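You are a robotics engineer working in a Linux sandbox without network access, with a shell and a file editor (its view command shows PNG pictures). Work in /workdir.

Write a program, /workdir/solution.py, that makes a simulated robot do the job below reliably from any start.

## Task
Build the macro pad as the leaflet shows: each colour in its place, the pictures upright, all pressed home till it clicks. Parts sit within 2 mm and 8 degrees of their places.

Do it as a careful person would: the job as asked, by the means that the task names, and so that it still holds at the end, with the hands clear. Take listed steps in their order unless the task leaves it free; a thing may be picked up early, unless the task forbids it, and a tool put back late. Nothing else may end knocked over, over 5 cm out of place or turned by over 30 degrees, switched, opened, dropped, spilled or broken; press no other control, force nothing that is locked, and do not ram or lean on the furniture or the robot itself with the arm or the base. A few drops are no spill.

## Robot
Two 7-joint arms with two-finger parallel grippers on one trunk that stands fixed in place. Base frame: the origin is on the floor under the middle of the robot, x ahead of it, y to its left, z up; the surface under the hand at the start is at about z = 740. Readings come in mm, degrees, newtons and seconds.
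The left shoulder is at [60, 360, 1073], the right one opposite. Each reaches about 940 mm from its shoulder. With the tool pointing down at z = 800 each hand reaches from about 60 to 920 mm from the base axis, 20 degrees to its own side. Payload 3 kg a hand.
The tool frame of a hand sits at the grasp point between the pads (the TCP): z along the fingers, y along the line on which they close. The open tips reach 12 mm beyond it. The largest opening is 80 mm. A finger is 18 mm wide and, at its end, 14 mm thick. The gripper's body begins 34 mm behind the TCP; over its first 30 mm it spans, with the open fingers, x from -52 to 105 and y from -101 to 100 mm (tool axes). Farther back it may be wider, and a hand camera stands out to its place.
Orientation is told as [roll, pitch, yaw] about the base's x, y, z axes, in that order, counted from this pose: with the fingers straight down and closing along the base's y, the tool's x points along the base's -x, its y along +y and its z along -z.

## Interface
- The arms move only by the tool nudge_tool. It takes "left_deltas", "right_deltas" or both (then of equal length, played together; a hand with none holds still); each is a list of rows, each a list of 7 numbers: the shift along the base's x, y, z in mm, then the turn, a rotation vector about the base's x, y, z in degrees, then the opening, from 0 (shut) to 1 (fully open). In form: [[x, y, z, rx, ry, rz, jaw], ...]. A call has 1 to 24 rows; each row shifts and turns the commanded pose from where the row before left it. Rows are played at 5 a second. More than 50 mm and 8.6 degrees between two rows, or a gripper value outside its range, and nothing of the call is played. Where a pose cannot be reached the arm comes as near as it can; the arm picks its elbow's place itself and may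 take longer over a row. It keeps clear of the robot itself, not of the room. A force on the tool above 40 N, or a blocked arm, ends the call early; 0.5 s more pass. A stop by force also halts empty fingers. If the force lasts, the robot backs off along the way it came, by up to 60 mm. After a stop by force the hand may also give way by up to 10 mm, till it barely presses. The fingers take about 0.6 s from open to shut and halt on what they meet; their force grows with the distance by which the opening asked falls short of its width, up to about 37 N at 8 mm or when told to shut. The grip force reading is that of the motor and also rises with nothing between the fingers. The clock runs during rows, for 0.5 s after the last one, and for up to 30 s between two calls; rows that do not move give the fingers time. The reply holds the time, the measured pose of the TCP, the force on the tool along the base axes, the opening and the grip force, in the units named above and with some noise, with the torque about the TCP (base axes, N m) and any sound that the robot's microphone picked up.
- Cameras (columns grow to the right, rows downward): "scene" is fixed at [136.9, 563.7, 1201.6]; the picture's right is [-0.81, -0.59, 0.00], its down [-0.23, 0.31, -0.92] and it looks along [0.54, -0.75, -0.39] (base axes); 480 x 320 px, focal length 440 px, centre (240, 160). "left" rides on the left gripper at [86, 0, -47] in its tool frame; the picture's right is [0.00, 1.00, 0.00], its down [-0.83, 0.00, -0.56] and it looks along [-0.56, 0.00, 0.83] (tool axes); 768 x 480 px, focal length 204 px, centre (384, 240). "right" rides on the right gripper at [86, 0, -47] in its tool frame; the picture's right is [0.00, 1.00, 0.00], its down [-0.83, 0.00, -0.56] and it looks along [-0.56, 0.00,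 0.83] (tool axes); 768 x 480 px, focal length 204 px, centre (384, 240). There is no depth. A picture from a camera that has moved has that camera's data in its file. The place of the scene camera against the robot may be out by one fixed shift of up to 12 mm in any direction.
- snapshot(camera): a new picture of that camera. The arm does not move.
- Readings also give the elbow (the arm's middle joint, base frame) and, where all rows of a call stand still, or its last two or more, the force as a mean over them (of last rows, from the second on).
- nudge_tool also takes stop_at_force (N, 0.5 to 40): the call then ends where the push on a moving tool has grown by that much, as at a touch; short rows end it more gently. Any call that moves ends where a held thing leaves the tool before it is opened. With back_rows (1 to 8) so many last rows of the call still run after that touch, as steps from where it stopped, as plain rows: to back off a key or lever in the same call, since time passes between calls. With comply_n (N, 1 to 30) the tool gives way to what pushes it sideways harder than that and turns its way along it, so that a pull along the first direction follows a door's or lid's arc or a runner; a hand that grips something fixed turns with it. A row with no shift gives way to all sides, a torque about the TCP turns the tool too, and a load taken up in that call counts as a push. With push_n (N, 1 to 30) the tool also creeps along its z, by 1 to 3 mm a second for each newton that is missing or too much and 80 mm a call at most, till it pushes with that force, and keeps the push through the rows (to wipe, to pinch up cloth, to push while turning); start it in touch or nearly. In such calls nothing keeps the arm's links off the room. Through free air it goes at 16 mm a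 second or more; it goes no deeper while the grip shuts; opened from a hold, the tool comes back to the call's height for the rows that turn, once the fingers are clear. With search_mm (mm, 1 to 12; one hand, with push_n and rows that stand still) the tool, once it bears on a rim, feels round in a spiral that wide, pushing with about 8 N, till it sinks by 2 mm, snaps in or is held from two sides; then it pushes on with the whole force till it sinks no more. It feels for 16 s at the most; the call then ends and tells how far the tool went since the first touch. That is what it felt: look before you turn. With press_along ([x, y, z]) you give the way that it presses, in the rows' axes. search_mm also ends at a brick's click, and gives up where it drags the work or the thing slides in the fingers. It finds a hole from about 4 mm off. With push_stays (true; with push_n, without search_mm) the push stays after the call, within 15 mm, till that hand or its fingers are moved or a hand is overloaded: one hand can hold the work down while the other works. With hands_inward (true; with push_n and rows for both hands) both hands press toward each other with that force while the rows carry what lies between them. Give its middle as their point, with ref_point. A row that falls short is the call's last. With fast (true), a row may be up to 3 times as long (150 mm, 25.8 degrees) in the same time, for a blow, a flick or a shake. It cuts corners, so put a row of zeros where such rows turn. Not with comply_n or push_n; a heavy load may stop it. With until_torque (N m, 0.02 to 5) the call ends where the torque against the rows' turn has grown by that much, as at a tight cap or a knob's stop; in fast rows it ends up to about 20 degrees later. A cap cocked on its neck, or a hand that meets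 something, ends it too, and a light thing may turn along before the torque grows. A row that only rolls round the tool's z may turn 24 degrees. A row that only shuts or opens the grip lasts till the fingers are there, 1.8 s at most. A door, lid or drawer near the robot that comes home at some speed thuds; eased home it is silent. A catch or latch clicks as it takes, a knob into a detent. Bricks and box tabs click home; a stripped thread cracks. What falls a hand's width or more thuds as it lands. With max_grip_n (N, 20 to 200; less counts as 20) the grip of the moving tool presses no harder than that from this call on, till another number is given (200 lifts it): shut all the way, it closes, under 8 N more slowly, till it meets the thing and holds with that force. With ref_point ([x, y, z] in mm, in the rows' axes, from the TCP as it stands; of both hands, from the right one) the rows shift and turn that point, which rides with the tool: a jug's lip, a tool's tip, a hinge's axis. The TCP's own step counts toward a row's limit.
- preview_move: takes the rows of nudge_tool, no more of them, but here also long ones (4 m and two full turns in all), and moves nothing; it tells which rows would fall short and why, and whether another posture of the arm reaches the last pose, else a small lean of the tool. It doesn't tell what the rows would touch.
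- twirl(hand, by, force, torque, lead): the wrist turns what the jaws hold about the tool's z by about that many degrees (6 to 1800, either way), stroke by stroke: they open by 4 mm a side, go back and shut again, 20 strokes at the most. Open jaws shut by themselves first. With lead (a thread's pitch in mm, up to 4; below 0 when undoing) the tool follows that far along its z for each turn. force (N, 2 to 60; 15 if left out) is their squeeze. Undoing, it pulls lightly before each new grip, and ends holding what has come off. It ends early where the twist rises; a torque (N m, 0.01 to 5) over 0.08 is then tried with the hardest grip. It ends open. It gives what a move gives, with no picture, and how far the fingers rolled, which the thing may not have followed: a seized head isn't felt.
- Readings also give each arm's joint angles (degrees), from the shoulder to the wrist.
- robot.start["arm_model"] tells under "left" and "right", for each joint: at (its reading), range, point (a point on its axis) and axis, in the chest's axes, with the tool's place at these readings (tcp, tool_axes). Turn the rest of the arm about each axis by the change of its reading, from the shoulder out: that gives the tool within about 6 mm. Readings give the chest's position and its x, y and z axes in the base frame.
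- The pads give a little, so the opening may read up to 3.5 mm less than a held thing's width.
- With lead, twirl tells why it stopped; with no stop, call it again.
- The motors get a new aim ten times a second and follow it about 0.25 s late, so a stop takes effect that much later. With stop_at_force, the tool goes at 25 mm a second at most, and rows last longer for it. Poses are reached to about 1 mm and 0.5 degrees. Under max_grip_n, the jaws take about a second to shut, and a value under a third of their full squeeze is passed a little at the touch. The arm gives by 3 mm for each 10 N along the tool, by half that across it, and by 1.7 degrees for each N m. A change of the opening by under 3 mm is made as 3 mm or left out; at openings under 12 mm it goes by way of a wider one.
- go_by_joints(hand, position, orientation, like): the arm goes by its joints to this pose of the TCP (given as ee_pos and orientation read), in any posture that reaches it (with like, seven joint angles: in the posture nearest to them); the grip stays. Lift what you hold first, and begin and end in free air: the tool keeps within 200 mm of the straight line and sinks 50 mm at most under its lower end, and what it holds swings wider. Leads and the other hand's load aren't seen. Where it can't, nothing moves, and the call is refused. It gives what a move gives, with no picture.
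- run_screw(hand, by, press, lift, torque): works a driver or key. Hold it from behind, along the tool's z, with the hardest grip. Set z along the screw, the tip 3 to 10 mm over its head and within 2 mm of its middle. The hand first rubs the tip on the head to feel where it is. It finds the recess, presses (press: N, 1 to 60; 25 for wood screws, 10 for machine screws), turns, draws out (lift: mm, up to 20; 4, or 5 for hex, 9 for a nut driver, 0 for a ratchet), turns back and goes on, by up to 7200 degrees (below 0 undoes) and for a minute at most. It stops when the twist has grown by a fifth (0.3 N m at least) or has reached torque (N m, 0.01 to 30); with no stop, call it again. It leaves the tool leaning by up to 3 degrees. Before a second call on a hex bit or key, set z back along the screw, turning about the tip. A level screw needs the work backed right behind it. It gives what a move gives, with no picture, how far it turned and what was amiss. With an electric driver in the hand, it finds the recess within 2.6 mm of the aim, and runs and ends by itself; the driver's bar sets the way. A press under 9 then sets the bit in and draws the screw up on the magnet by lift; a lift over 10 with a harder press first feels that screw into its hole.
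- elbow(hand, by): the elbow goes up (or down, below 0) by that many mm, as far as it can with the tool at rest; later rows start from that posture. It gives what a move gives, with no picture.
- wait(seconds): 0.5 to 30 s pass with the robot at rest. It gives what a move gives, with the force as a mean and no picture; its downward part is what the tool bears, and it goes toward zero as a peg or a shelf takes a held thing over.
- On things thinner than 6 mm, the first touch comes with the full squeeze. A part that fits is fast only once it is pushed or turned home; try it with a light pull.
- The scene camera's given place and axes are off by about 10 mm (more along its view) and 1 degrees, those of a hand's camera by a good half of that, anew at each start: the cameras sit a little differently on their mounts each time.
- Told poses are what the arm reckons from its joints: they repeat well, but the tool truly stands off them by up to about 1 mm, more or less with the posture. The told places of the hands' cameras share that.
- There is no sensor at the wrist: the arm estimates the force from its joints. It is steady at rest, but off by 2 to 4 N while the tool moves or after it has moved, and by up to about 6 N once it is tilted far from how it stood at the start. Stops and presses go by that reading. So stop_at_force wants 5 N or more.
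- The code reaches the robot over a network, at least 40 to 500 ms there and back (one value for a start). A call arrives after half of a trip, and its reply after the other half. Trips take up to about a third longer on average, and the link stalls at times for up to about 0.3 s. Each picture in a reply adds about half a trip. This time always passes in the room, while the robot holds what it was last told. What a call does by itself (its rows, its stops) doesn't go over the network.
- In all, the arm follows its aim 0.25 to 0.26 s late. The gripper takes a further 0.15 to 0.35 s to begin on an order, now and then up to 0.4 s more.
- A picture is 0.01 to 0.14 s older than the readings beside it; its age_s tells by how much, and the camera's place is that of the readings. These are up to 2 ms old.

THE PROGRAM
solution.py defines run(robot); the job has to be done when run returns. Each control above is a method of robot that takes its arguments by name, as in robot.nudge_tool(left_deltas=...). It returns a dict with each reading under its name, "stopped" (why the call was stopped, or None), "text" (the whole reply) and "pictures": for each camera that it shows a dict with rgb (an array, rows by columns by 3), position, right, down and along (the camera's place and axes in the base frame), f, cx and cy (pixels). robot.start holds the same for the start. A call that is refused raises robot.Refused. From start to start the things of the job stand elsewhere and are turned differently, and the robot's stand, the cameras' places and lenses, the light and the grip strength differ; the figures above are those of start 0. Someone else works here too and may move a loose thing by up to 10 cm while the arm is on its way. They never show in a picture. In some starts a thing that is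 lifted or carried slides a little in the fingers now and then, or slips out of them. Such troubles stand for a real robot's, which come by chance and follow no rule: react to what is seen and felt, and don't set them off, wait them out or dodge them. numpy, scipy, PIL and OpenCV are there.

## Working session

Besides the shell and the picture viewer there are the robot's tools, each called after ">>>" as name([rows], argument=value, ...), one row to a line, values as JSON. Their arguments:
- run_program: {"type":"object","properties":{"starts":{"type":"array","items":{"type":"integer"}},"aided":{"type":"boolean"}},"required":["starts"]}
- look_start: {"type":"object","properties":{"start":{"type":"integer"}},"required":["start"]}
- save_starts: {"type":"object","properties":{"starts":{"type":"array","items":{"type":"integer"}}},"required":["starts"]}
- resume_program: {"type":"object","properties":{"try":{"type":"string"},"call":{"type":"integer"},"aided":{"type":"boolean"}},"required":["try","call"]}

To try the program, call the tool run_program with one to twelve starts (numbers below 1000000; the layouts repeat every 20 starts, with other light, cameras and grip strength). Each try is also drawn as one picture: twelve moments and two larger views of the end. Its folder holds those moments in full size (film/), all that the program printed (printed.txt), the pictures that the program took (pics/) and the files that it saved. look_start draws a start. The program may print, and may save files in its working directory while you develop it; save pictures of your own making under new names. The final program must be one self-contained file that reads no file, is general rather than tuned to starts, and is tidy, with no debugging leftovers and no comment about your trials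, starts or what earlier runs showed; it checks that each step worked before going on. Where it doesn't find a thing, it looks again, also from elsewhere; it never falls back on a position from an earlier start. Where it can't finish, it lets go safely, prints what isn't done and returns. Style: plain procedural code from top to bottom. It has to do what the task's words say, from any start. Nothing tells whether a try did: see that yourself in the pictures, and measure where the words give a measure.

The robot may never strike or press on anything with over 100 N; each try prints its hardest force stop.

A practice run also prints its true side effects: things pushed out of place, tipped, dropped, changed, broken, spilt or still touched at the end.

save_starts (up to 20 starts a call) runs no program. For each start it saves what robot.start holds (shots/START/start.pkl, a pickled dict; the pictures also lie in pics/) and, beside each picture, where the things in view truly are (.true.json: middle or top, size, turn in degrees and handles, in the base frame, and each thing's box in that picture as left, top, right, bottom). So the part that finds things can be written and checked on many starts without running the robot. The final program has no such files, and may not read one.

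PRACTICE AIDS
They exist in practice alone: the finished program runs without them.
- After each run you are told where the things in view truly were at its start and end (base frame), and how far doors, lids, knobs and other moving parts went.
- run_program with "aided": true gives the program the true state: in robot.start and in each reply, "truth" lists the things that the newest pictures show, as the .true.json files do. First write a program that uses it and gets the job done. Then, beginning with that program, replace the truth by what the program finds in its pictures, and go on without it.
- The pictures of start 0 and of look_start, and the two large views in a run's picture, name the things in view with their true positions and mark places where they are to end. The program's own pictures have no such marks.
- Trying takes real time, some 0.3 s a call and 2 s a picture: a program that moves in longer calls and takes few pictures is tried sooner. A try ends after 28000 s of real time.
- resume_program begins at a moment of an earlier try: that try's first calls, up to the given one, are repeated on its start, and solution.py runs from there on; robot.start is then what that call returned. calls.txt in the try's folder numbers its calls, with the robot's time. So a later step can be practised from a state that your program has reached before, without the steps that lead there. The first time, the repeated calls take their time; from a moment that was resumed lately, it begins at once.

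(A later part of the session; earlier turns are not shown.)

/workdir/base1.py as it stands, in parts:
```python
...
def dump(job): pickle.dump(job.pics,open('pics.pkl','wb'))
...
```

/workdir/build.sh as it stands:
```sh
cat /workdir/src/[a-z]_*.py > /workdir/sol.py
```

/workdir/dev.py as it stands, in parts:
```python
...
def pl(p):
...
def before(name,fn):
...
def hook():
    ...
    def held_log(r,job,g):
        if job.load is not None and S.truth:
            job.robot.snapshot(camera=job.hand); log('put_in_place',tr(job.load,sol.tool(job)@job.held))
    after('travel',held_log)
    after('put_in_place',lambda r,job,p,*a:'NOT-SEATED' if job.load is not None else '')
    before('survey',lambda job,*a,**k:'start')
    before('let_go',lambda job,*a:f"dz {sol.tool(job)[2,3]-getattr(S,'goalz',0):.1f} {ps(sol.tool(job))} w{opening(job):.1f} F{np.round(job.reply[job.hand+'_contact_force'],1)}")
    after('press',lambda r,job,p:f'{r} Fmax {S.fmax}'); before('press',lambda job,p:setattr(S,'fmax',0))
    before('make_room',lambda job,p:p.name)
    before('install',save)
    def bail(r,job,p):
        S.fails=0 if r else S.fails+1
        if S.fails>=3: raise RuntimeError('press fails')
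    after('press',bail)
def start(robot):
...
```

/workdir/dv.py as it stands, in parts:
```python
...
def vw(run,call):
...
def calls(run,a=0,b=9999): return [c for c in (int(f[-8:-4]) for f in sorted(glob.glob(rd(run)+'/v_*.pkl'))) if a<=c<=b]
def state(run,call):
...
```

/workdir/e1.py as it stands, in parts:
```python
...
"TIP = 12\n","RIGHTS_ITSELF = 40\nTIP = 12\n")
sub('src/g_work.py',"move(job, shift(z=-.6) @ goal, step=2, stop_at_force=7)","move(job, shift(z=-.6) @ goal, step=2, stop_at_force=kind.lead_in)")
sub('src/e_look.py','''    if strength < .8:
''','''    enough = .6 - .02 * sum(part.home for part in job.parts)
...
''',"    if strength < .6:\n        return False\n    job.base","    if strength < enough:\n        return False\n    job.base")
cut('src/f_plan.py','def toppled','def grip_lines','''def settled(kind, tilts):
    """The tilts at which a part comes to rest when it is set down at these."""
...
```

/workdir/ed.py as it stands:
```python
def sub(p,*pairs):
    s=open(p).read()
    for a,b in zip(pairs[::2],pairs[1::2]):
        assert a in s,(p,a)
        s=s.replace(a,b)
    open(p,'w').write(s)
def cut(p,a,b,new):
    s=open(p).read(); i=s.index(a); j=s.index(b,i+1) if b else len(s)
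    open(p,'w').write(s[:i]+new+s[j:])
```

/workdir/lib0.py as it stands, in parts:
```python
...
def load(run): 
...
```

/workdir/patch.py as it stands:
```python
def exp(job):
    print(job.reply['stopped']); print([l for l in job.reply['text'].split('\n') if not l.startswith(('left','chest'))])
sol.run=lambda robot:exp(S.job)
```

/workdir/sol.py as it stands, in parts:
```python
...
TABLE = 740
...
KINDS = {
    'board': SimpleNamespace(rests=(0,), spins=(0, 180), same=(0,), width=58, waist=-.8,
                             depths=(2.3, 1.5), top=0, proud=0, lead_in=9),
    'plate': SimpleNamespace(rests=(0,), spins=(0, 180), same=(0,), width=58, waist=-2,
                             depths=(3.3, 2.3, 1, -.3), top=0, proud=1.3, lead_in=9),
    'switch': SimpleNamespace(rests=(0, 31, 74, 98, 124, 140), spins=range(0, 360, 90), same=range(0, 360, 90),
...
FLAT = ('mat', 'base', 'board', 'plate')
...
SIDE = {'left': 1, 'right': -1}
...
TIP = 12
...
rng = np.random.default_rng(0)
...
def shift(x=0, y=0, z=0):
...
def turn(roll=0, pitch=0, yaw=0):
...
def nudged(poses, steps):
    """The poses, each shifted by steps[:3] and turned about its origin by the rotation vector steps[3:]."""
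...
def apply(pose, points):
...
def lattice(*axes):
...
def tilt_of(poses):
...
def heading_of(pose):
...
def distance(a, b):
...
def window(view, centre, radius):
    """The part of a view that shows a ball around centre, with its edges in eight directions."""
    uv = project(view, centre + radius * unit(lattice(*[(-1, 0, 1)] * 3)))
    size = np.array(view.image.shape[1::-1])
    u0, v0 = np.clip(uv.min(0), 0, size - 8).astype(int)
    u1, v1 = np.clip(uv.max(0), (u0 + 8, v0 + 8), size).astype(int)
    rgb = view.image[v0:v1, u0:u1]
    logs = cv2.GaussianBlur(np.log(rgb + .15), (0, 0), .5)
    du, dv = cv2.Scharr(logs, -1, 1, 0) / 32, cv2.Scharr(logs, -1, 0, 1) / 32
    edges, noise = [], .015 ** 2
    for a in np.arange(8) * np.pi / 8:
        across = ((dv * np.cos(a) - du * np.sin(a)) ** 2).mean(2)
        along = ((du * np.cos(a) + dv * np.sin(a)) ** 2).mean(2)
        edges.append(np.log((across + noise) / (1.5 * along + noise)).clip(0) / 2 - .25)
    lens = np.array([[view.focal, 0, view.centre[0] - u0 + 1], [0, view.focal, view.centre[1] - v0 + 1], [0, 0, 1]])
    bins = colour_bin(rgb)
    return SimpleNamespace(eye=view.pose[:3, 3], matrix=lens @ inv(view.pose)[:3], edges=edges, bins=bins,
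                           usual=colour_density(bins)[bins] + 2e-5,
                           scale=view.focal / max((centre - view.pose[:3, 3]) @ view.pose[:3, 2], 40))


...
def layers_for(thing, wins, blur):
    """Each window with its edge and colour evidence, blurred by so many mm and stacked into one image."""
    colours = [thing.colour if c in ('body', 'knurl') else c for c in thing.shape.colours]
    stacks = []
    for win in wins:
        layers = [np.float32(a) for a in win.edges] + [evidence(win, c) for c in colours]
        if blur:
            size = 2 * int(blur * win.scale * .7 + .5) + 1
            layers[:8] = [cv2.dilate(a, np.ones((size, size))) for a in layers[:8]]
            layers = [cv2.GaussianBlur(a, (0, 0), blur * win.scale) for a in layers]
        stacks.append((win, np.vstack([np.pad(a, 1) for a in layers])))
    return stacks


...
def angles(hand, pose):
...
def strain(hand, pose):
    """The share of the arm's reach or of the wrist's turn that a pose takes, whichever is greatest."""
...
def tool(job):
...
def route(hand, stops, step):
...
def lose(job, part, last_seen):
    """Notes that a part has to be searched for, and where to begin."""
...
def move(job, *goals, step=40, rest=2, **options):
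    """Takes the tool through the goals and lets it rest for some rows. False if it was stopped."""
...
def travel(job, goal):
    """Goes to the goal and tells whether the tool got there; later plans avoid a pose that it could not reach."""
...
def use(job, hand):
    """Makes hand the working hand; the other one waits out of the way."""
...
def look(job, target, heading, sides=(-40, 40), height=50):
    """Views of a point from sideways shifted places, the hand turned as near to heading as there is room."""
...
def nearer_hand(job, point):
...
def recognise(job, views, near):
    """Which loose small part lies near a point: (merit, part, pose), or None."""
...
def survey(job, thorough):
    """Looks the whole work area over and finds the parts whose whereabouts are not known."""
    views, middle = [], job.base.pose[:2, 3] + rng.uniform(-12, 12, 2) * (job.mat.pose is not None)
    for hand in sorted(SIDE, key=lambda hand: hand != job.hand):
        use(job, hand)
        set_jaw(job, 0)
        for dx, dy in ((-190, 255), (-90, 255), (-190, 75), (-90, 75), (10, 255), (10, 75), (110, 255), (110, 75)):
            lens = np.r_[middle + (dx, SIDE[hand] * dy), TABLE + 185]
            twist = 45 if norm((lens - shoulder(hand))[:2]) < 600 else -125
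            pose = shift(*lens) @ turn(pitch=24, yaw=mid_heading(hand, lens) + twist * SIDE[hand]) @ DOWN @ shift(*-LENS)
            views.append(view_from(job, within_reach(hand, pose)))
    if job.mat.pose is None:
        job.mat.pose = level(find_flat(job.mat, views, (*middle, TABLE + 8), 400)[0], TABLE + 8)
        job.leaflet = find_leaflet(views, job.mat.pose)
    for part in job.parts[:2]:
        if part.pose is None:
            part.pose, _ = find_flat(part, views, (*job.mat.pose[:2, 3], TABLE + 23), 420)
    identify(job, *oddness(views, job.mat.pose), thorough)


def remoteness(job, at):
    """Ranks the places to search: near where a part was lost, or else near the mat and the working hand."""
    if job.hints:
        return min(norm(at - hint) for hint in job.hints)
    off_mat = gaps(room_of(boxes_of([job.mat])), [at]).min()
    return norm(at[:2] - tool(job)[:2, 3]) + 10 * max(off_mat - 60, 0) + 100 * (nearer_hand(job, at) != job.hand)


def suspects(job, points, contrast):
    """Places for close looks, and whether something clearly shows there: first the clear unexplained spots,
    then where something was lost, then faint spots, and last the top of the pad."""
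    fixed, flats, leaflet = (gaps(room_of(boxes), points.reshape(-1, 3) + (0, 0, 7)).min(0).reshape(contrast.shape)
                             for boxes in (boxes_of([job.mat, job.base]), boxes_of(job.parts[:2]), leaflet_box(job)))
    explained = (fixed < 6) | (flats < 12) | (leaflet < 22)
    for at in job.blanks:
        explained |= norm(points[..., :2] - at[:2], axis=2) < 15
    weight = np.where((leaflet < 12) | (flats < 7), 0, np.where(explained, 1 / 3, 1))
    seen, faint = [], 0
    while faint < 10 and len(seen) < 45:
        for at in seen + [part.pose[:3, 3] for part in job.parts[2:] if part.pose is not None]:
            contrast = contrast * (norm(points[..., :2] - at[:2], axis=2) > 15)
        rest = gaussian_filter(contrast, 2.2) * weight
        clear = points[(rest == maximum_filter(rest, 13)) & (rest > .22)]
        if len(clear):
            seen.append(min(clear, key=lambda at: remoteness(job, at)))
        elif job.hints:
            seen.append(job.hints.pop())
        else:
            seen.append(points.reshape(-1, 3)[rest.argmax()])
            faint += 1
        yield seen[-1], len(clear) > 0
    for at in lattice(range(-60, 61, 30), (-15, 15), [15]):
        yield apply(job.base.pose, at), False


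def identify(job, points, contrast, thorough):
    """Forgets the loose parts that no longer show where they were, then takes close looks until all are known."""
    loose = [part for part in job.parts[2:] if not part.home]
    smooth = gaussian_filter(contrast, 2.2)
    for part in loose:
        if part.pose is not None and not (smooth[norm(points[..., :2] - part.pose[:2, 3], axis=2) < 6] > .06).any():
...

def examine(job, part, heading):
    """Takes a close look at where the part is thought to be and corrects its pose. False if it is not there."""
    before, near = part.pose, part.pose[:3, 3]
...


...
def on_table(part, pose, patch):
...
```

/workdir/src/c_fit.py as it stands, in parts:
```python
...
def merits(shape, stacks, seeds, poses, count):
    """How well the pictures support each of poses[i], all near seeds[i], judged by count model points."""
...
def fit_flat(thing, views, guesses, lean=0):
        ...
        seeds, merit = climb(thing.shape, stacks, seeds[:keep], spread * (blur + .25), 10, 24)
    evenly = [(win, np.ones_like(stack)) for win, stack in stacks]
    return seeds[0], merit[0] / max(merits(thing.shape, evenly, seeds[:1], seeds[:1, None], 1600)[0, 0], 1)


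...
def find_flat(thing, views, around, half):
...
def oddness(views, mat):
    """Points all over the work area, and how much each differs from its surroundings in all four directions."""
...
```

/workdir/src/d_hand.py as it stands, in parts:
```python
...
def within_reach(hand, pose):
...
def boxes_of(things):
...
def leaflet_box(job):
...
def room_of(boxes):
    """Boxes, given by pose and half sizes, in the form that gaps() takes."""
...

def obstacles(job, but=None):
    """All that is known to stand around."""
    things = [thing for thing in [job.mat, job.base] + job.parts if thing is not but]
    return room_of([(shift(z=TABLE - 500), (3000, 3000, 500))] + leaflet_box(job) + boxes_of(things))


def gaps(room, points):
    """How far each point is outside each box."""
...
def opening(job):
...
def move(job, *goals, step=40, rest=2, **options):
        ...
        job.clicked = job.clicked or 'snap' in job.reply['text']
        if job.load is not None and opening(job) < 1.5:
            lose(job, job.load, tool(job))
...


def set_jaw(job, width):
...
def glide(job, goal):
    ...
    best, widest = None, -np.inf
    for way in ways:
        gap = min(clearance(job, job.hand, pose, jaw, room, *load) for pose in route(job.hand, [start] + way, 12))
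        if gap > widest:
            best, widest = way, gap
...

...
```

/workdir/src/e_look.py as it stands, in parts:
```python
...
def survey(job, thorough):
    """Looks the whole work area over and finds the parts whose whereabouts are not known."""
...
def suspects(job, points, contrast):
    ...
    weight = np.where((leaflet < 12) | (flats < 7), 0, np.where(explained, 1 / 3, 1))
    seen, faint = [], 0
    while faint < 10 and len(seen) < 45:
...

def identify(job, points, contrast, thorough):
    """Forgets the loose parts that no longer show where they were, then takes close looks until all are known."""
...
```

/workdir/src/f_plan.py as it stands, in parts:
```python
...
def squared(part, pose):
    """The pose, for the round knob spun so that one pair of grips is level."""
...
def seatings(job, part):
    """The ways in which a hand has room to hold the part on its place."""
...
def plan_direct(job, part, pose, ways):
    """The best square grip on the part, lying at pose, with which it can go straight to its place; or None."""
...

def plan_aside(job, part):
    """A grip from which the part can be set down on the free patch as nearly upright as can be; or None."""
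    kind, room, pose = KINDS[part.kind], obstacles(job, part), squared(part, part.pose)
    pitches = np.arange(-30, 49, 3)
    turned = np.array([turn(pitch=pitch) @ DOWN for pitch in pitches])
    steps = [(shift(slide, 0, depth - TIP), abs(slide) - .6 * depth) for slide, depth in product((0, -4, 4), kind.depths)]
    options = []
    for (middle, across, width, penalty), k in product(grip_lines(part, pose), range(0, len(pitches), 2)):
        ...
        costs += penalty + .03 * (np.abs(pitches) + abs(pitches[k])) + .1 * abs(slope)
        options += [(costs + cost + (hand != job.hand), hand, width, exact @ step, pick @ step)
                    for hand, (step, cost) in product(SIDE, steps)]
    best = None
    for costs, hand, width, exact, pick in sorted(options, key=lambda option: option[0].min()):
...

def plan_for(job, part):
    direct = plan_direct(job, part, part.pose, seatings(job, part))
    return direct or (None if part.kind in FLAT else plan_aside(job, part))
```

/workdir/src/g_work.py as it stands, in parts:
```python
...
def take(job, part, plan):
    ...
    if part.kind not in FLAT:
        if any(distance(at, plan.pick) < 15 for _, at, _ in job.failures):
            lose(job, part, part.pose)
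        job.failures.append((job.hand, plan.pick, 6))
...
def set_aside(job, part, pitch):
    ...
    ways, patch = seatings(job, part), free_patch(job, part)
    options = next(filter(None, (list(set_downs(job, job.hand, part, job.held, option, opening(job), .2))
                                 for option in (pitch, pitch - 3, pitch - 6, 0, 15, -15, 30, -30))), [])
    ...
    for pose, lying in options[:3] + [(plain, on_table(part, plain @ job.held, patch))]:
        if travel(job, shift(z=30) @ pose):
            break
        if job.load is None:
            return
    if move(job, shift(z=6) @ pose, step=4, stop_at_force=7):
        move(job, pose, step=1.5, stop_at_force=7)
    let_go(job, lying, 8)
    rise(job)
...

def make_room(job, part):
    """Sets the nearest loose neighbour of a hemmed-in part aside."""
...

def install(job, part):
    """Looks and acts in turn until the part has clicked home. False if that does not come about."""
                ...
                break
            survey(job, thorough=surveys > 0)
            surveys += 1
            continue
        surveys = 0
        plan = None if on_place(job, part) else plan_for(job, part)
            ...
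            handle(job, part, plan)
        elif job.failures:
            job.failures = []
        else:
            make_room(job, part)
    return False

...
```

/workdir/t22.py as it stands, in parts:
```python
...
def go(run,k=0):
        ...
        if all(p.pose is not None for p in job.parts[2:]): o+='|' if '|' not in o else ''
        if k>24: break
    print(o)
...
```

```bash
cd /workdir; rm patch.py; python3 - <<'E'
from ed import *
sub('src/d_hand.py',"if job.load is not None and opening(job) < 1.5:","if job.load is not None and (opening(job) < 1.5 or 'left the tool' in job.reply['text']):",
'''def obstacles(job, but=None):
    """All that is known to stand around."""
    things = [thing for thing in [job.mat, job.base] + job.parts if thing is not but]
    return room_of([(shift(z=TABLE - 500), (3000, 3000, 500))] + leaflet_box(job) + boxes_of(things))
''','''def obstacles(job, but=None, brush=0):
    """All that is known to stand around, the small parts made narrower by as much as the hand may brush them."""
    large, small = (boxes_of(thing for thing in things if thing is not but)
                    for things in ([job.mat, job.base] + job.parts[:2], job.parts[2:]))
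    small = [(at, half - (brush, brush, 0)) for at, half in small]
    return room_of([(shift(z=TABLE - 500), (3000, 3000, 500))] + leaflet_box(job) + large + small)
''')
sub('src/f_plan.py','''def plan_aside(job, part):
    """A grip from which the part can be set down on the free patch as nearly upright as can be; or None."""
    kind, room, pose = KINDS[part.kind], obstacles(job, part), squared(part, part.pose)
''','''def plan_aside(job, part, brush=0):
    """A grip from which the part can be set down on the free patch as nearly upright as can be; or None.
    With brush, the fingers may graze the neighbours by so much and pinch the part at its rim."""
    kind, room, pose = KINDS[part.kind], obstacles(job, part, brush), squared(part, part.pose)
''','''    steps = [(shift(slide, 0, depth - TIP), abs(slide) - .6 * depth) for slide, depth in product((0, -4, 4), kind.depths)]
''','''    spots = lattice(range(-8, 9, 4), range(-4, 3, 2)) if brush else lattice((0, -4, 4), kind.depths)
    steps = [(shift(slide, 0, depth - TIP), abs(slide) - .6 * depth - 3 * min(depth, 0)) for slide, depth in spots]
''')
E
sh build.sh; cat > t30.py <<'E'
from dv import *
from dev import pl
import time,sys
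def stage(n):
    j=state('036_start55',729); B=j.base.pose; j.failures=[]
    for k,p in enumerate(j.parts):
        p.home=k<n; p.pose=B@p.place if p.home else None
    return j
def drop(seed):
    r=np.random.default_rng(seed); n=int(r.choice([4,6,7,8,9,10,11,12,13,13,14])); j=stage(n); p=j.parts[n]; B=j.base.pose
    boxes=boxes_of([j.mat,j.base]+[q for q in j.parts if q.kind!='cap'])
    for q in j.parts:
        if q.home and q.kind=='cap': boxes+=[(q.pose@shift(z=-2),np.array([8.9,8.9,3.5])),(q.pose@shift(z=3.5),np.array([7.7,7.7,2]))]
    T=B@shift(r.uniform(-50,50),r.uniform(-22,22),48); T[:3,:3]=Rotation.from_rotvec(r.normal(size=3)*r.choice([.3,1.5])).as_matrix()@turn(yaw=r.uniform(0,360))[:3,:3]
    boxes=[b for b in boxes if gaps(room_of([b]),[T[:3,3]-(0,0,30)]).min()<45]; room=room_of(boxes)
    pts=np.vstack([p.shape.points[:220],p.shape.corners])
    for it in range(140):
        s=1 if it<90 else .3
        C=nudged(T,r.normal(size=(24,6))*np.array([.7,.7,1,5,5,5])*s-(0,0,.4*s,0,0,0))
        P=(C[:,None,:3,:3]@pts[None,:,:,None])[...,0]+C[:,None,:3,3]
        ok=gaps(room,P.reshape(-1,3)).min(0).reshape(24,-1).min(1)>0
        z=np.where(ok,C[:,2,3],1e9)
        if z.min()<T[2,3]: T=C[z.argmin()]
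    return n,T
def one(a):
    n,T=a; j=stage(n); p=j.parts[n]; p.pose=T; t=time.time(); off=inv(j.base.pose)@T
    for b in (0,.5,1.5,3):
        plan=plan_aside(j,p,b)
        if plan: break
    h=(inv(plan.pick)@T)[:3,3].round() if plan else ''
    return (b if plan else 9),f'{n} {p.kind} {off[:3,3].round()} t{tilt_of(T):.0f} b{b} {time.time()-t:.0f}s {pl(plan)} {h}'
if __name__=='__main__':
    from multiprocessing import Pool
    import os
    with Pool(2) as P:
        if not os.path.exists('dev/drops.pkl'): pickle.dump(P.map(drop,range(70)),open('dev/drops.pkl','wb'))
        D=pickle.load(open('dev/drops.pkl','rb')); R=P.map(one,D)
    print(np.unique([b for b,_ in R],return_counts=True))
    for b,s in R:
        if b: print(s)
E
time OMP_NUM_THREADS=1 python3 t30.py
```

```text
(array([0. , 0.5, 1.5, 3. ]), array([52, 13,  1,  4]))
13 cap [-28.   9.  28.] t62 b0.5 2s left rpy[ -0.  -6. -66.] at[588.7  47.5 802.4] jaw28 cost20.3 ASIDE pitch42 [ 2.  0. 15.]
9 cap [-21.  -3.  20.] t31 b0.5 2s right rpy[-1. 24. 10.] at[576.7  41.2 792.5] jaw22 cost12.4 ASIDE pitch-6 [-4.  0. 12.]
13 cap [36. 14. 16.] t180 b0.5 3s right rpy[  0. -30. 135.] at[604.2 -26.8 788.7] jaw29 cost142.0 ASIDE pitch39 [-7. -0. 18.]
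13 cap [-32.  -1.  16.] t179 b3 9s right rpy[ -0.  48. 195.] at[572.1  50.1 795.5] jaw35 cost141.4 ASIDE pitch-21 [-10.   0.  18.]
13 cap [22. -2. 24.] t59 b0.5 3s right rpy[  0.  36. -15.] at[576.8  -1.6 799.1] jaw29 cost74.8 ASIDE pitch-15 [-9. -0. 12.]
13 cap [ -4. -14.  27.] t51 b0.5 2s left rpy[  6.  48. -79.] at[564.8  20.5 800.9] jaw25 cost18.2 ASIDE pitch-3 [-8. -0. 12.]
9 cap [-7.  3. 19.] t23 b0.5 3s right rpy[  0.   0. 135.] at[583.4  27.3 791.1] jaw23 cost62.3 ASIDE pitch0 [ 0.  1. 12.]
12 cap [36. 14. 16.] t0 b1.5 5s right rpy[ 0.  0. 90.] at[592.9 -11.7 785.9] jaw35 cost59.2 ASIDE pitch0 [ 4.  0. 10.]
13 cap [ 0. -2. 19.] t111 b3 8s right rpy[ 0. 42.  0.] at[579.7  18.8 796. ] jaw32 cost103.9 ASIDE pitch12 [-10.   1.  14.]
11 cap [33. 15. 19.] t111 b0.5 3s right rpy[-0. 48. 90.] at[594.9  -9.6 794.2] jaw29 cost93.7 ASIDE pitch-6 [-9.  1. 12.]
12 cap [-31.  -1.  16.] t0 b0.5 4s right rpy[  0. -18.  90.] at[578.   54.  791.5] jaw35 cost78.6 ASIDE pitch-18 [ 7.  0. 14.]
6 switch [23.  0. 19.] t132 b0.5 1s right rpy[  0. -24.  90.] at[579.1 -11.8 787.1] jaw28 cost89.5 ASIDE pitch45 [-5. -0. 11.]
14 knob [-1. -1. 26.] t81 b0.5 2s left rpy[   0.    0. -129.] at[579.9  22.6 801.9] jaw32 cost25.2 ASIDE pitch48 [-2.  0. 16.]
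13 cap [ 32. -11.  19.] t111 b0.5 2s left rpy[  0.  48. -90.] at[568.3 -12.6 794.2] jaw29 cost77.8 ASIDE pitch-27 [-10.   0.  11.]
14 knob [ 39. -19.  19.] t180 b0.5 2s right rpy[  0. -30.  27.] at[550.4 -24.4 789.2] jaw32 cost80.0 ASIDE pitch48 [-5.  0. 14.]
13 cap [ 38. -17.  19.] t111 b0.5 2s right rpy[ -0.  12. -36.] at[573.2 -25.6 794.3] jaw22 cost59.6 ASIDE pitch30 [10.  0. 17.]
13 cap [-35.  -3.  20.] t18 b3 9s left rpy[  0.  48. -90.] at[575.7  48.9 794.2] jaw29 cost78.3 ASIDE pitch33 [-7.  1. 14.]
10 cap [35. 14. 16.] t0 b3 7s right rpy[ 0.  6. 38.] at[588.3 -19.4 788.6] jaw22 cost15.6 ASIDE pitch6 [-8. -0. 12.]
real	1m1.920s
user	1m47.003s
sys	0m0.320s
```

```bash
cd /workdir; python3 - <<'E'
from ed import *
sub('src/f_plan.py','''        options += [(costs + cost + (hand != job.hand), hand, width, exact @ step, pick @ step)
                    for hand, (step, cost) in product(SIDE, steps)]
''','''        for step, cost in steps:
            cost += 20 * (width - pinched(part, inv(pick @ step) @ pose)) if brush else 0
            options += [(costs + cost + (hand != job.hand), hand, width, exact @ step, pick @ step) for hand in SIDE]
''','''def plan_aside(''','''def pinched(part, held):
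    """How wide the part is where it lies between the pads."""
    x, y, z = apply(held, part.shape.points[:600]).T
    return np.ptp(np.r_[0, y[(np.abs(x) < 8) & (z < TIP - 1)]])


def plan_aside(''')
cut('src/f_plan.py','def plan_for',None,'''def plan_for(job, part):
    plan = plan_direct(job, part, part.pose, seatings(job, part))
    for brush in () if part.kind in FLAT else (0, 1.5, 3):
        plan = plan or plan_aside(job, part, brush)
    return plan


''')
cut('src/g_work.py','def make_room','def install','')
sub('src/g_work.py','''        elif job.failures:
            job.failures = []
        else:
            make_room(job, part)
''','''        else:
            job.failures = []
''','''        if any(distance(at, plan.pick) < 15 for _, at, _ in job.failures):
''','''        if sum(distance(at, plan.pick) < 20 for _, at, _ in job.failures) == 1:
''','''            survey(job, thorough=surveys > 0)
            surveys += 1
''','''            surveys += 1
            survey(job, thorough=True)
''','opening(job), .2))','opening(job), .7))','''        if travel(job, shift(z=30) @ pose):
            break
        if job.load is None:
            return
    if move(job, shift(z=6) @ pose, step=4, stop_at_force=7):
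        move(job, pose, step=1.5, stop_at_force=7)
''','''        if travel(job, shift(z=30) @ pose) or job.load is None:
            break
    if job.load is not None and move(job, shift(z=6) @ pose, step=4, stop_at_force=7):
        move(job, pose, step=1, stop_at_force=7)
''')
cut('src/e_look.py','''    seen, faint = [], 0''','def identify','''    seen = []

    def unexplained():
        rest = contrast
        for at in seen + [part.pose[:3, 3] for part in job.parts[2:] if part.pose is not None]:
            rest = rest * (norm(points[..., :2] - at[:2], axis=2) > 15)
        return gaussian_filter(rest, 2.2) * weight
XXX
''') if 0 else None
sub('dev.py',"    before('make_room',lambda job,p:p.name)\n","")
sub('src/c_fit.py','''    evenly = [(win, np.ones_like(stack)) for win, stack in stacks]
    return seeds[0], merit[0] / max(merits(thing.shape, evenly, seeds[:1], seeds[:1, None], 1600)[0, 0], 1)
''','''    for _, stack in stacks:
        stack.fill(1)
    return seeds[0], merit[0] / max(merits(thing.shape, stacks, seeds[:1], seeds[:1, None], 1600)[0, 0], 1)
''')
E
sh build.sh; sed -i 's/for b in (0,.5,1.5,3)/for b in (0,1.5,3)/; s/ {h}.$/ {h} {pinched(p,inv(plan.pick)@T) if plan else 0:.1f}'"'"'/' t30.py; OMP_NUM_THREADS=1 python3 t30.py; cat > t31.py <<'E'
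from dv import *
import resource,time
R='036_start48'; j=state(R,137); vs=[vw(R,c) for c in calls(R,46)[:16]]
m=lambda n:print(n,resource.getrusage(0).ru_maxrss//1024,round(time.process_time()))
m('views'); T,s=find_flat(j.mat,vs,(580,20,748),400); print(T[:3,3],heading_of(T),s); m('mat')
T,s=find_flat(j.parts[0],vs,(605,20,763),420); m('board'); oddness(vs,j.mat.pose); m('odd')
E
python3 t31.py
```

```text
(array([0. , 1.5, 3. ]), array([52, 14,  4]))
13 cap [-28.   9.  28.] t62 b1.5 2s left rpy[ -0.  -6. -66.] at[588.7  47.5 802.4] jaw28 cost24.4 ASIDE pitch42 [ 2.  0. 15.] 17.8
9 cap [-21.  -3.  20.] t31 b1.5 2s right rpy[-0.  0. 10.] at[574.7  40.8 792.1] jaw22 cost15.2 ASIDE pitch-24 [-1. -0. 12.] 17.7
13 cap [36. 14. 16.] t180 b1.5 3s left rpy[  0.  -6. -90.] at[593.6 -11.3 788.4] jaw29 cost143.5 ASIDE pitch48 [-4. -0. 12.] 18.4
13 cap [-32.  -1.  16.] t179 b3 8s right rpy[ -0.  48. 195.] at[572.1  50.1 795.5] jaw35 cost633.9 ASIDE pitch-21 [-10.   0.  18.] 0.0
13 cap [22. -2. 24.] t59 b1.5 4s right rpy[  0.  30. -15.] at[575.1  -1.1 799.2] jaw32 cost170.5 ASIDE pitch-18 [-9. -0. 12.] 20.5
13 cap [ -4. -14.  27.] t51 b1.5 2s right rpy[ -5. -30.  99.] at[565.2  18.6 797.7] jaw22 cost16.2 ASIDE pitch18 [ 1.  0. 12.] 17.7
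9 cap [-7.  3. 19.] t23 b1.5 3s right rpy[  0. -30.  90.] at[583.4  24.9 789.5] jaw36 cost79.1 ASIDE pitch-12 [ 3.  1. 10.] 25.1
12 cap [36. 14. 16.] t0 b1.5 3s right rpy[ 0.  0. 90.] at[592.9 -11.7 785.9] jaw35 cost63.1 ASIDE pitch0 [ 4.  0. 10.] 24.9
13 cap [ 0. -2. 19.] t111 b3 6s right rpy[-0. 48. 90.] at[576.7  22.8 795.6] jaw32 cost159.7 ASIDE pitch24 [-10.  -1.  13.] 19.5
11 cap [33. 15. 19.] t111 b1.5 3s left rpy[ -0.   6. -75.] at[593.6  -6.8 791. ] jaw26 cost157.1 ASIDE pitch42 [-7. -1. 11.] 18.5
12 cap [-31.  -1.  16.] t0 b1.5 4s right rpy[  0. -18.  90.] at[578.   54.6 789.6] jaw35 cost84.0 ASIDE pitch-18 [ 7.  0. 12.] 24.4
6 switch [23.  0. 19.] t132 b1.5 2s right rpy[  0. -18.  90.] at[579.1  -7.  789.1] jaw28 cost97.2 ASIDE pitch48 [-0. -0. 11.] 17.5
14 knob [-1. -1. 26.] t81 b1.5 2s left rpy[   0.   -6. -129.] at[578.4  20.8 802.3] jaw32 cost64.2 ASIDE pitch48 [ 2.  0. 17.] 20.2
13 cap [ 32. -11.  19.] t111 b1.5 2s left rpy[ -0.  48. -82.] at[569.2 -15.5 796.9] jaw28 cost38.8 ASIDE pitch-27 [-10.   0.  15.] 17.8
14 knob [ 39. -19.  19.] t180 b1.5 3s right rpy[  0. -30.  27.] at[551.3 -23.9 787.5] jaw32 cost84.8 ASIDE pitch48 [-5.  0. 12.] 21.4
13 cap [ 38. -17.  19.] t111 b1.5 2s right rpy[ -0. -24. -36.] at[566.8 -20.9 792.7] jaw22 cost47.7 ASIDE pitch-6 [10.  0. 10.] 17.8
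13 cap [-35.  -3.  20.] t18 b3 6s left rpy[  0.  48. -90.] at[575.7  48.9 794.2] jaw29 cost131.9 ASIDE pitch33 [-7.  1. 14.] 16.6
10 cap [35. 14. 16.] t0 b3 5s right rpy[ -0.  -6. 218.] at[588.3 -19.4 788.6] jaw22 cost23.6 ASIDE pitch-6 [ 8.  0. 12.] 17.6
views 248 5
[605.3  20.3 746.6] -89.90004737618806 0.5623802971933399
mat 1154 12
board 1154 17
odd 1154 18
```

```bash
cd /workdir; python3 - <<'E'
from ed import *
cut('src/e_look.py','def remoteness','def examine','''def remoteness(job, at):
    """Ranks the places to search: near where a part was lost, or else near the mat and the working hand."""
    if job.hints:
        return min(norm(at - hint) for hint in job.hints)
    off_mat = gaps(room_of(boxes_of([job.mat])), [at]).min()
    return norm(at[:2] - tool(job)[:2, 3]) + 10 * max(off_mat - 60, 0) + 100 * (nearer_hand(job, at) != job.hand)


def trust(job, points):
    """How much an odd spot counts at each point: less where there is a fitting or a look has found nothing."""
    raised = points.reshape(-1, 3) + (0, 0, 7)
    fixed, flats, leaflet = (gaps(room_of(boxes), raised).min(0).reshape(points.shape[:2])
                             for boxes in (boxes_of([job.mat, job.base]), boxes_of(job.parts[:2]), leaflet_box(job)))
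    explained = (fixed < 6) | (flats < 12) | (leaflet < 22)
    for at in job.blanks:
        explained |= norm(points[..., :2] - at[:2], axis=2) < 15
    return np.where((leaflet < 12) | (flats < 7), 0, np.where(explained, 1 / 3, 1))


def suspects(job, points, contrast):
    """Places for close looks: the clear spots that nothing explains, the top of the pad, and last faint spots.
    With each comes whether any clear spot is left."""
    weight, seen, faint = trust(job, points), [], 0
    cells = list(apply(job.base.pose, lattice(range(-60, 61, 30), (-15, 15), [15])))
    while faint < 10 and len(seen) < 60:
        for at in seen + [part.pose[:3, 3] for part in job.parts[2:] if part.pose is not None]:
            contrast = contrast * (norm(points[..., :2] - at[:2], axis=2) > 15)
        rest = gaussian_filter(contrast, 2.2) * weight
        clear = list(points[(rest == maximum_filter(rest, 13)) & (rest > .22)])
        ranks = [remoteness(job, at) for at in clear]
        ranks += [remoteness(job, at) + (60 if job.hints else 1e4) for at in cells]
        if ranks:
            first = np.argmin(ranks)
            seen.append(clear[first] if first < len(clear) else cells.pop(first - len(clear)))
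        else:
            seen.append(points.reshape(-1, 3)[rest.argmax()])
            faint += 1
        yield seen[-1], len(clear) > 0


def identify(job, points, contrast, thorough):
    """Forgets the loose parts that no longer show where they were, then takes close looks until all are known."""
    loose = [part for part in job.parts[2:] if not part.home]
    smooth = gaussian_filter(contrast, 2.2)
    for part in loose:
        if part.pose is not None and not (smooth[norm(points[..., :2] - part.pose[:2, 3], axis=2) < 6] > .06).any():
            lose(job, part, part.pose)
    best = {part.name: 0 if part.pose is None else np.inf for part in loose}
    for spot, clear_left in suspects(job, points, contrast):
        if all(merit > 330 * clear_left for merit in best.values()) or not (clear_left or thorough):
            break
        use(job, nearer_hand(job, spot))
        views = look(job, spot, 180 + thorough * rng.uniform(-60, 60))
        found = views and recognise(job, views, spot)
        if not found:
            job.blanks.append(spot)
        elif found[0] > best[found[1].name]:
            best[found[1].name], part, part.pose = found
            part.legible = part.symbol != 'flash'
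    job.hints = []


''')
sub('src/c_fit.py','''    for a in np.arange(8) * np.pi / 8:
''','''    for a in np.float32(np.arange(8) * np.pi / 8):
''','layers = [np.float32(a) for a in win.edges] + [evidence','layers = win.edges + [evidence')
sub('src/e_look.py',"find_flat(job.mat, views, ","find_flat(job.mat, views[1::2], ")
E
sh build.sh; sed -i 's/find_flat(j.mat,vs,/find_flat(j.mat,vs[1::2],/' t31.py; python3 t31.py; sed -i 's/if k>24: break/if k>24 or not clear: break/' t22.py; python3 t22.py; cat > t32.py <<'E'
from dv import *
from dev import pl
import sol
def row(x):
    j=state('032_start41',477); j.failures=[]; j.leaflet=shift(865,20,740)@turn(yaw=-90)
    for p in j.parts[:2]: p.home=True; p.pose=j.base.pose@p.place
    for p in j.parts[2:]: p.pose=None
    j.reply={h+k:v for h in SIDE for k,v in (('_ee_pos',[500,0,900]),('_orientation',[0,0,0]))}
    sol.view_from=lambda job,pose:1
    o=f'{x}: '
    for y in (-420,-300,-150,0,150,300,420):
        p=j.parts[2]; p.pose=on_table(p,turn(pitch=98,yaw=y),(x,y)); plan=None
        for b in (0,1.5):
            plan=plan_aside(j,p,b)
            if plan: break
        j.hand=nearer_hand(j,p.pose[:3,3]); v=look(j,p.pose[:3,3],180)
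        o+=f'{"-" if not plan else plan.hand[0]+str(int(b))+":"+str(int(plan.cost))}{"" if v else " NOVIEW"} | '
    return o
if __name__=='__main__':
    from multiprocessing import Pool
    with Pool(2) as P:
        for r in P.map(row,(265,300,350,835,848,856,900,940)): print(r)
E
OMP_NUM_THREADS=1 python3 t32.py
```

```text
views 248 5
[605.3  20.3 746.5] -89.90647354692877 0.6421486330566807
mat 649 9
board 649 13
odd 649 14
035_start44: ++++++++++++(482,181)(770,393)(748,407)(718,425)(700,439)f
035_start45: +++++++++++(516,59)++|(770,393)(714,427)(738,413)(754,403)(824,427)(694,441)f
035_start46: +++++++++++++|(814,345)(832,335)(766,375)(790,361)(746,389)(292,-223)(270,103)f
032_start41: +++(582,-23)++++++(746,-215)++(844,-71)+(816,-253)(864,395)(882,385)(832,415)(848,405)(796,439)(814,427)(336,91)(326,215)(306,205)(328,189)
032_start49: ++++++(486,-138)+++++++|(770,344)(746,358)(714,378)(730,368)(696,390)f
035_start45: ++++++++(552,175)(650,175)+|(556,197)(652,197)(558,257)(654,257)(772,391)(734,415)(752,403)(710,429)(824,427)(692,441)f
035_start45: +(534,-31)(514,-31)+(620,95)+(552,175)(650,175)(556,197)(652,197)(558,257)(654,257)(768,393)(720,423)(746,407)(824,425)(696,441)f
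265: r0:8 | l0:5 | l0:5 | r0:4 | r0:4 | r0:5 | l0:7 | 
300: r0:5 | l0:5 | l0:5 | r0:4 | r0:4 | r0:5 | l0:4 | 
350: r0:5 | l0:5 | l0:5 | r0:4 | r0:4 | r0:5 | l0:4 | 
835: r0:33 | r0:32 | r0:22 | r0:39 | l0:51 | l0:78 | l0:32 | 
848: r0:34 | r0:33 | r0:8 | r0:85 | l0:51 | l0:33 | l0:33 | 
856: r0:34 | r0:33 | r0:69 | r1:51 | l0:53 | l0:33 | l0:33 | 
900: r0:83 | r0:82 | - | - | - | l0:82 | l0:82 | 
940: - | - | - NOVIEW | - NOVIEW | - NOVIEW | - NOVIEW | - | 
```

```bash
cd /workdir; cp runs/036_start52/state_1074.pkl /tmp/state_1078.pkl; echo /tmp/state_1078.pkl > resume.txt; cat > patch.py <<'E'
def exp(job):
    job.hand='left'; job.jaws['left']=32; job.parts[-1].pose=shift(775.5,-18.6,757.5)
    T=sol.tool(job); print(ps(T),angles('left',T),job.reply['left_joint angles'])
    goal=shift(774.1,-17.7,797.3)@turn(0,12,-214)@DOWN; print(strain('left',goal),strain('left',T))
    poses=route('left',[T,goal],40)
    rows=[[*(b - a)[:3, 3].tolist(), *Rotation.from_matrix((b @ inv(a))[:3, :3]).as_rotvec(True).tolist(), .4] for a, b in zip(poses, poses[1:])]
    r=job.robot.r.preview_move(left_deltas=rows[:24]); print(len(rows),{k:v for k,v in r.items() if k!='pictures'})
    for p in poses[1::3]:
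        sol.move(job,p); print(angles('left',p),angles('left',sol.tool(job)),round(distance(p,sol.tool(job))),job.reply['left_joint angles'],[l[-60:] for l in job.reply['text'].split('\n') if 'allow' in l or 'short' in l or 'reach' in l])
sol.run=lambda robot:exp(S.job)
E
```

```text
(no output)
```

>>> resume_program(try="036_start52", call=1078)

```text
start 52: the program ran to its end; ended at 1865 s after 10 calls; force stops 0; side effects: none; picture: runs/039_start52/film.png
truly, at the start (base frame, mm): circuit board middle [653.0, 265.0, 775.0], turned -90.0 degrees; switch plate middle [751.0, 265.0, 761.0], turned -90.0 degrees; volume knob middle [776.0, -20.0, 756.0], turned -148.0 degrees; red switch middle [574.0, -108.0, 748.0], turned -104.0 degrees; orange play keycap middle [587.0, -67.0, 750.0], turned -170.0 degrees; yellow switch middle [838.0, 21.0, 748.0], turned -4.0 degrees; teal camera keycap middle [639.0, -155.0, 753.0], turned 92.0 degrees; blue switch middle [661.0, -63.0, 757.0], turned -89.0 degrees; white bell keycap middle [617.0, 53.0, 753.0], turned -138.0 degrees; green switch middle [849.0, -185.0, 749.0], turned 158.0 degrees; red microphone keycap middle [598.0, 132.0, 753.0], turned 6.0 degrees; white switch middle [694.0, -29.0, 757.0], turned -91.0 degrees; pink heart keycap middle [598.0, -28.0, 753.0], turned 92.0 degrees; purple switch middle [830.0, -81.0, 749.0], turned -173.0 degrees; black flash keycap middle [581.0, -185.0, 745.0], turned 122.0 degrees; macro pad base middle [680.0, 70.0, 760.0], turned -90.0 degrees
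truly, at the end (base frame, mm): circuit board middle [680.0, 70.0, 777.0], turned -90.0 degrees; switch plate middle [680.0, 70.0, 768.0], turned -90.0 degrees; volume knob middle [776.0, -20.0, 756.0], turned -148.0 degrees; orange play keycap middle [695.0, 116.0, 782.0], turned -90.0 degrees; teal camera keycap middle [695.0, 86.0, 782.0], turned -89.0 degrees; white bell keycap middle [695.0, 56.0, 782.0], turned -90.0 degrees; green switch middle [665.0, 116.0, 772.0], turned 90.0 degrees; red microphone keycap middle [665.0, 116.0, 782.0], turned -91.0 degrees; pink heart keycap middle [665.0, 86.0, 782.0], turned -90.0 degrees; purple switch middle [665.0, 56.0, 772.0], turned -90.0 degrees; black flash keycap middle [665.0, 56.0, 782.0], turned -91.0 degrees; grey project board middle [705.0, 70.0, 751.0], turned -90.0 degrees; macro pad base middle [680.0, 70.0, 760.0], turned -90.0 degrees; macro pad leaflet middle [989.0, 64.0, 873.0], turned -98.0 degrees; blue lead middle [870.0, -711.0, 743.0]
[761.7 -62.3 806.5] h-44.5 t160 [ -0.2 -20.1 -44.4] [48.4, 66.2, -27.7, 64.9, 45.4, 38.6, -36.5]
0.9786839250259892 0.9639161024189759
25 {'stopped': None, 'text': 'left hand would fall short: row 9, 10, 11, 13 (row 9: the arm is stretched; short by 2.0 mm and 3.0 degrees; another posture of the arm reaches the last pose)', 'left hand would fall short': 'row 9, 10, 11, 13 (row 9: the arm is stretched; short by 2.0 mm and 3.0 degrees; another posture of the arm reaches the last pose)'}
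[ -0.2 -18.8 -51.2] [ -0.  -19.  -51.1] 1 [46.3, 66.3, -26.0, 63.0, 44.0, 41.4, -42.7] ["t joints allow a turn about the tool's z of: [190.0, -160.0]"]
[ -0.2 -15.  -71.5] [ -0.2 -14.9 -71.7] 0 [40.7, 69.0, -22.0, 53.8, 38.5, 52.5, -59.6] ["t joints allow a turn about the tool's z of: [160.0, -180.0]"]
[ -0.1 -11.1 -91.9] [ -0.1 -11.  -92. ] 1 [36.0, 75.4, -19.7, 39.2, 32.2, 64.2, -74.1] ["t joints allow a turn about the tool's z of: [140.0, -190.0]"]
[  -0.1   -7.3 -112.2] [   0.1   -9.2 -102.1] 3 [32.6, 82.2, -17.5, 25.3, 27.6, 71.7, -80.0] ['ow 2: the arm is stretched; short by 2.0 mm and 3.0 degrees)', "t joints allow a turn about the tool's z of: [130.0, -200.0]"]
[  -0.1   -3.4 -132.6] [   0.    -8.8 -105.1] 8 [32.6, 81.8, -17.2, 25.7, 26.9, 72.3, -82.8] ['ow 1: the arm is stretched; short by 2.0 mm and 3.0 degrees)', "t joints allow a turn about the tool's z of: [130.0, -200.0]"]
[  -0.1    0.4 -152.9] [  -0.1   -7.9 -108.3] 13 [32.1, 80.8, -14.1, 27.2, 22.8, 72.1, -85.4] ['ow 1: the arm is stretched; short by 2.0 mm and 3.0 degrees)', "t joints allow a turn about the tool's z of: [130.0, -200.0]"]
[  -0.     4.3 -173.3] [  -0.    -7.1 -111.7] 17 [32.2, 80.7, -14.1, 27.2, 22.0, 72.5, -88.4] ['ow 1: the arm is stretched; short by 2.0 mm and 3.0 degrees)', "t joints allow a turn about the tool's z of: [120.0, -210.0]"]
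[  -0.     8.1 -193.6] [   0.    -7.  -115.2] 23 [31.0, 80.0, -9.6, 28.0, 17.2, 72.4, -91.1] ['ow 1: the arm is stretched; short by 2.0 mm and 3.0 degrees)', "t joints allow a turn about the tool's z of: [120.0, -210.0]"]
[   0.   12. -214.] [   0.1   -5.4 -121.6] 26 [30.7, 80.7, -8.2, 26.6, 14.1, 73.4, -96.4] ['ow 2: the arm is stretched; short by 3.0 mm and 7.0 degrees)', "t joints allow a turn about the tool's z of: [120.0, -210.0]"]
```

```bash
cd /workdir; python3 - <<'E'
from ed import *
sub('src/d_hand.py','''    for way in ways:
        gap = min(''','''    for way in ways:
        way = [within_reach(job.hand, pose) for pose in route(job.hand, [start] + way, 40)[1:-1]] + [goal]
        gap = min(''')
E
sh build.sh; cat > patch.py <<'E'
_put=sol.put_in_place; _r=np.random.default_rng(int(abs(robot.start['left_ee_pos'][0]*10))); _done=set()
def put(job,part,plan):
    k=job.parts.index(part)
    if part.name not in _done and _r.random()<(.45 if k<2 else .25 if k<8 else .6):
        _done.add(part.name)
        at=job.base.pose@shift(_r.uniform(-55,45) if k>1 else _r.uniform(-110,10),_r.uniform(-18,18) if k>1 else _r.uniform(-8,30),plan.way.pose[2,3]-760+30)
        goal=shift(*at[:3,3]-plan.way.pose[:3,3])@plan.way.pose
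        if sol.travel(job,goal) and job.load is not None:
            log('DROP',part.name); sol.lose(job,part,sol.tool(job)); sol.set_jaw(job,min(opening(job)+12,80))
        return
    _put(job,part,plan)
sol.put_in_place=put
E
```

```text
(no output)
```

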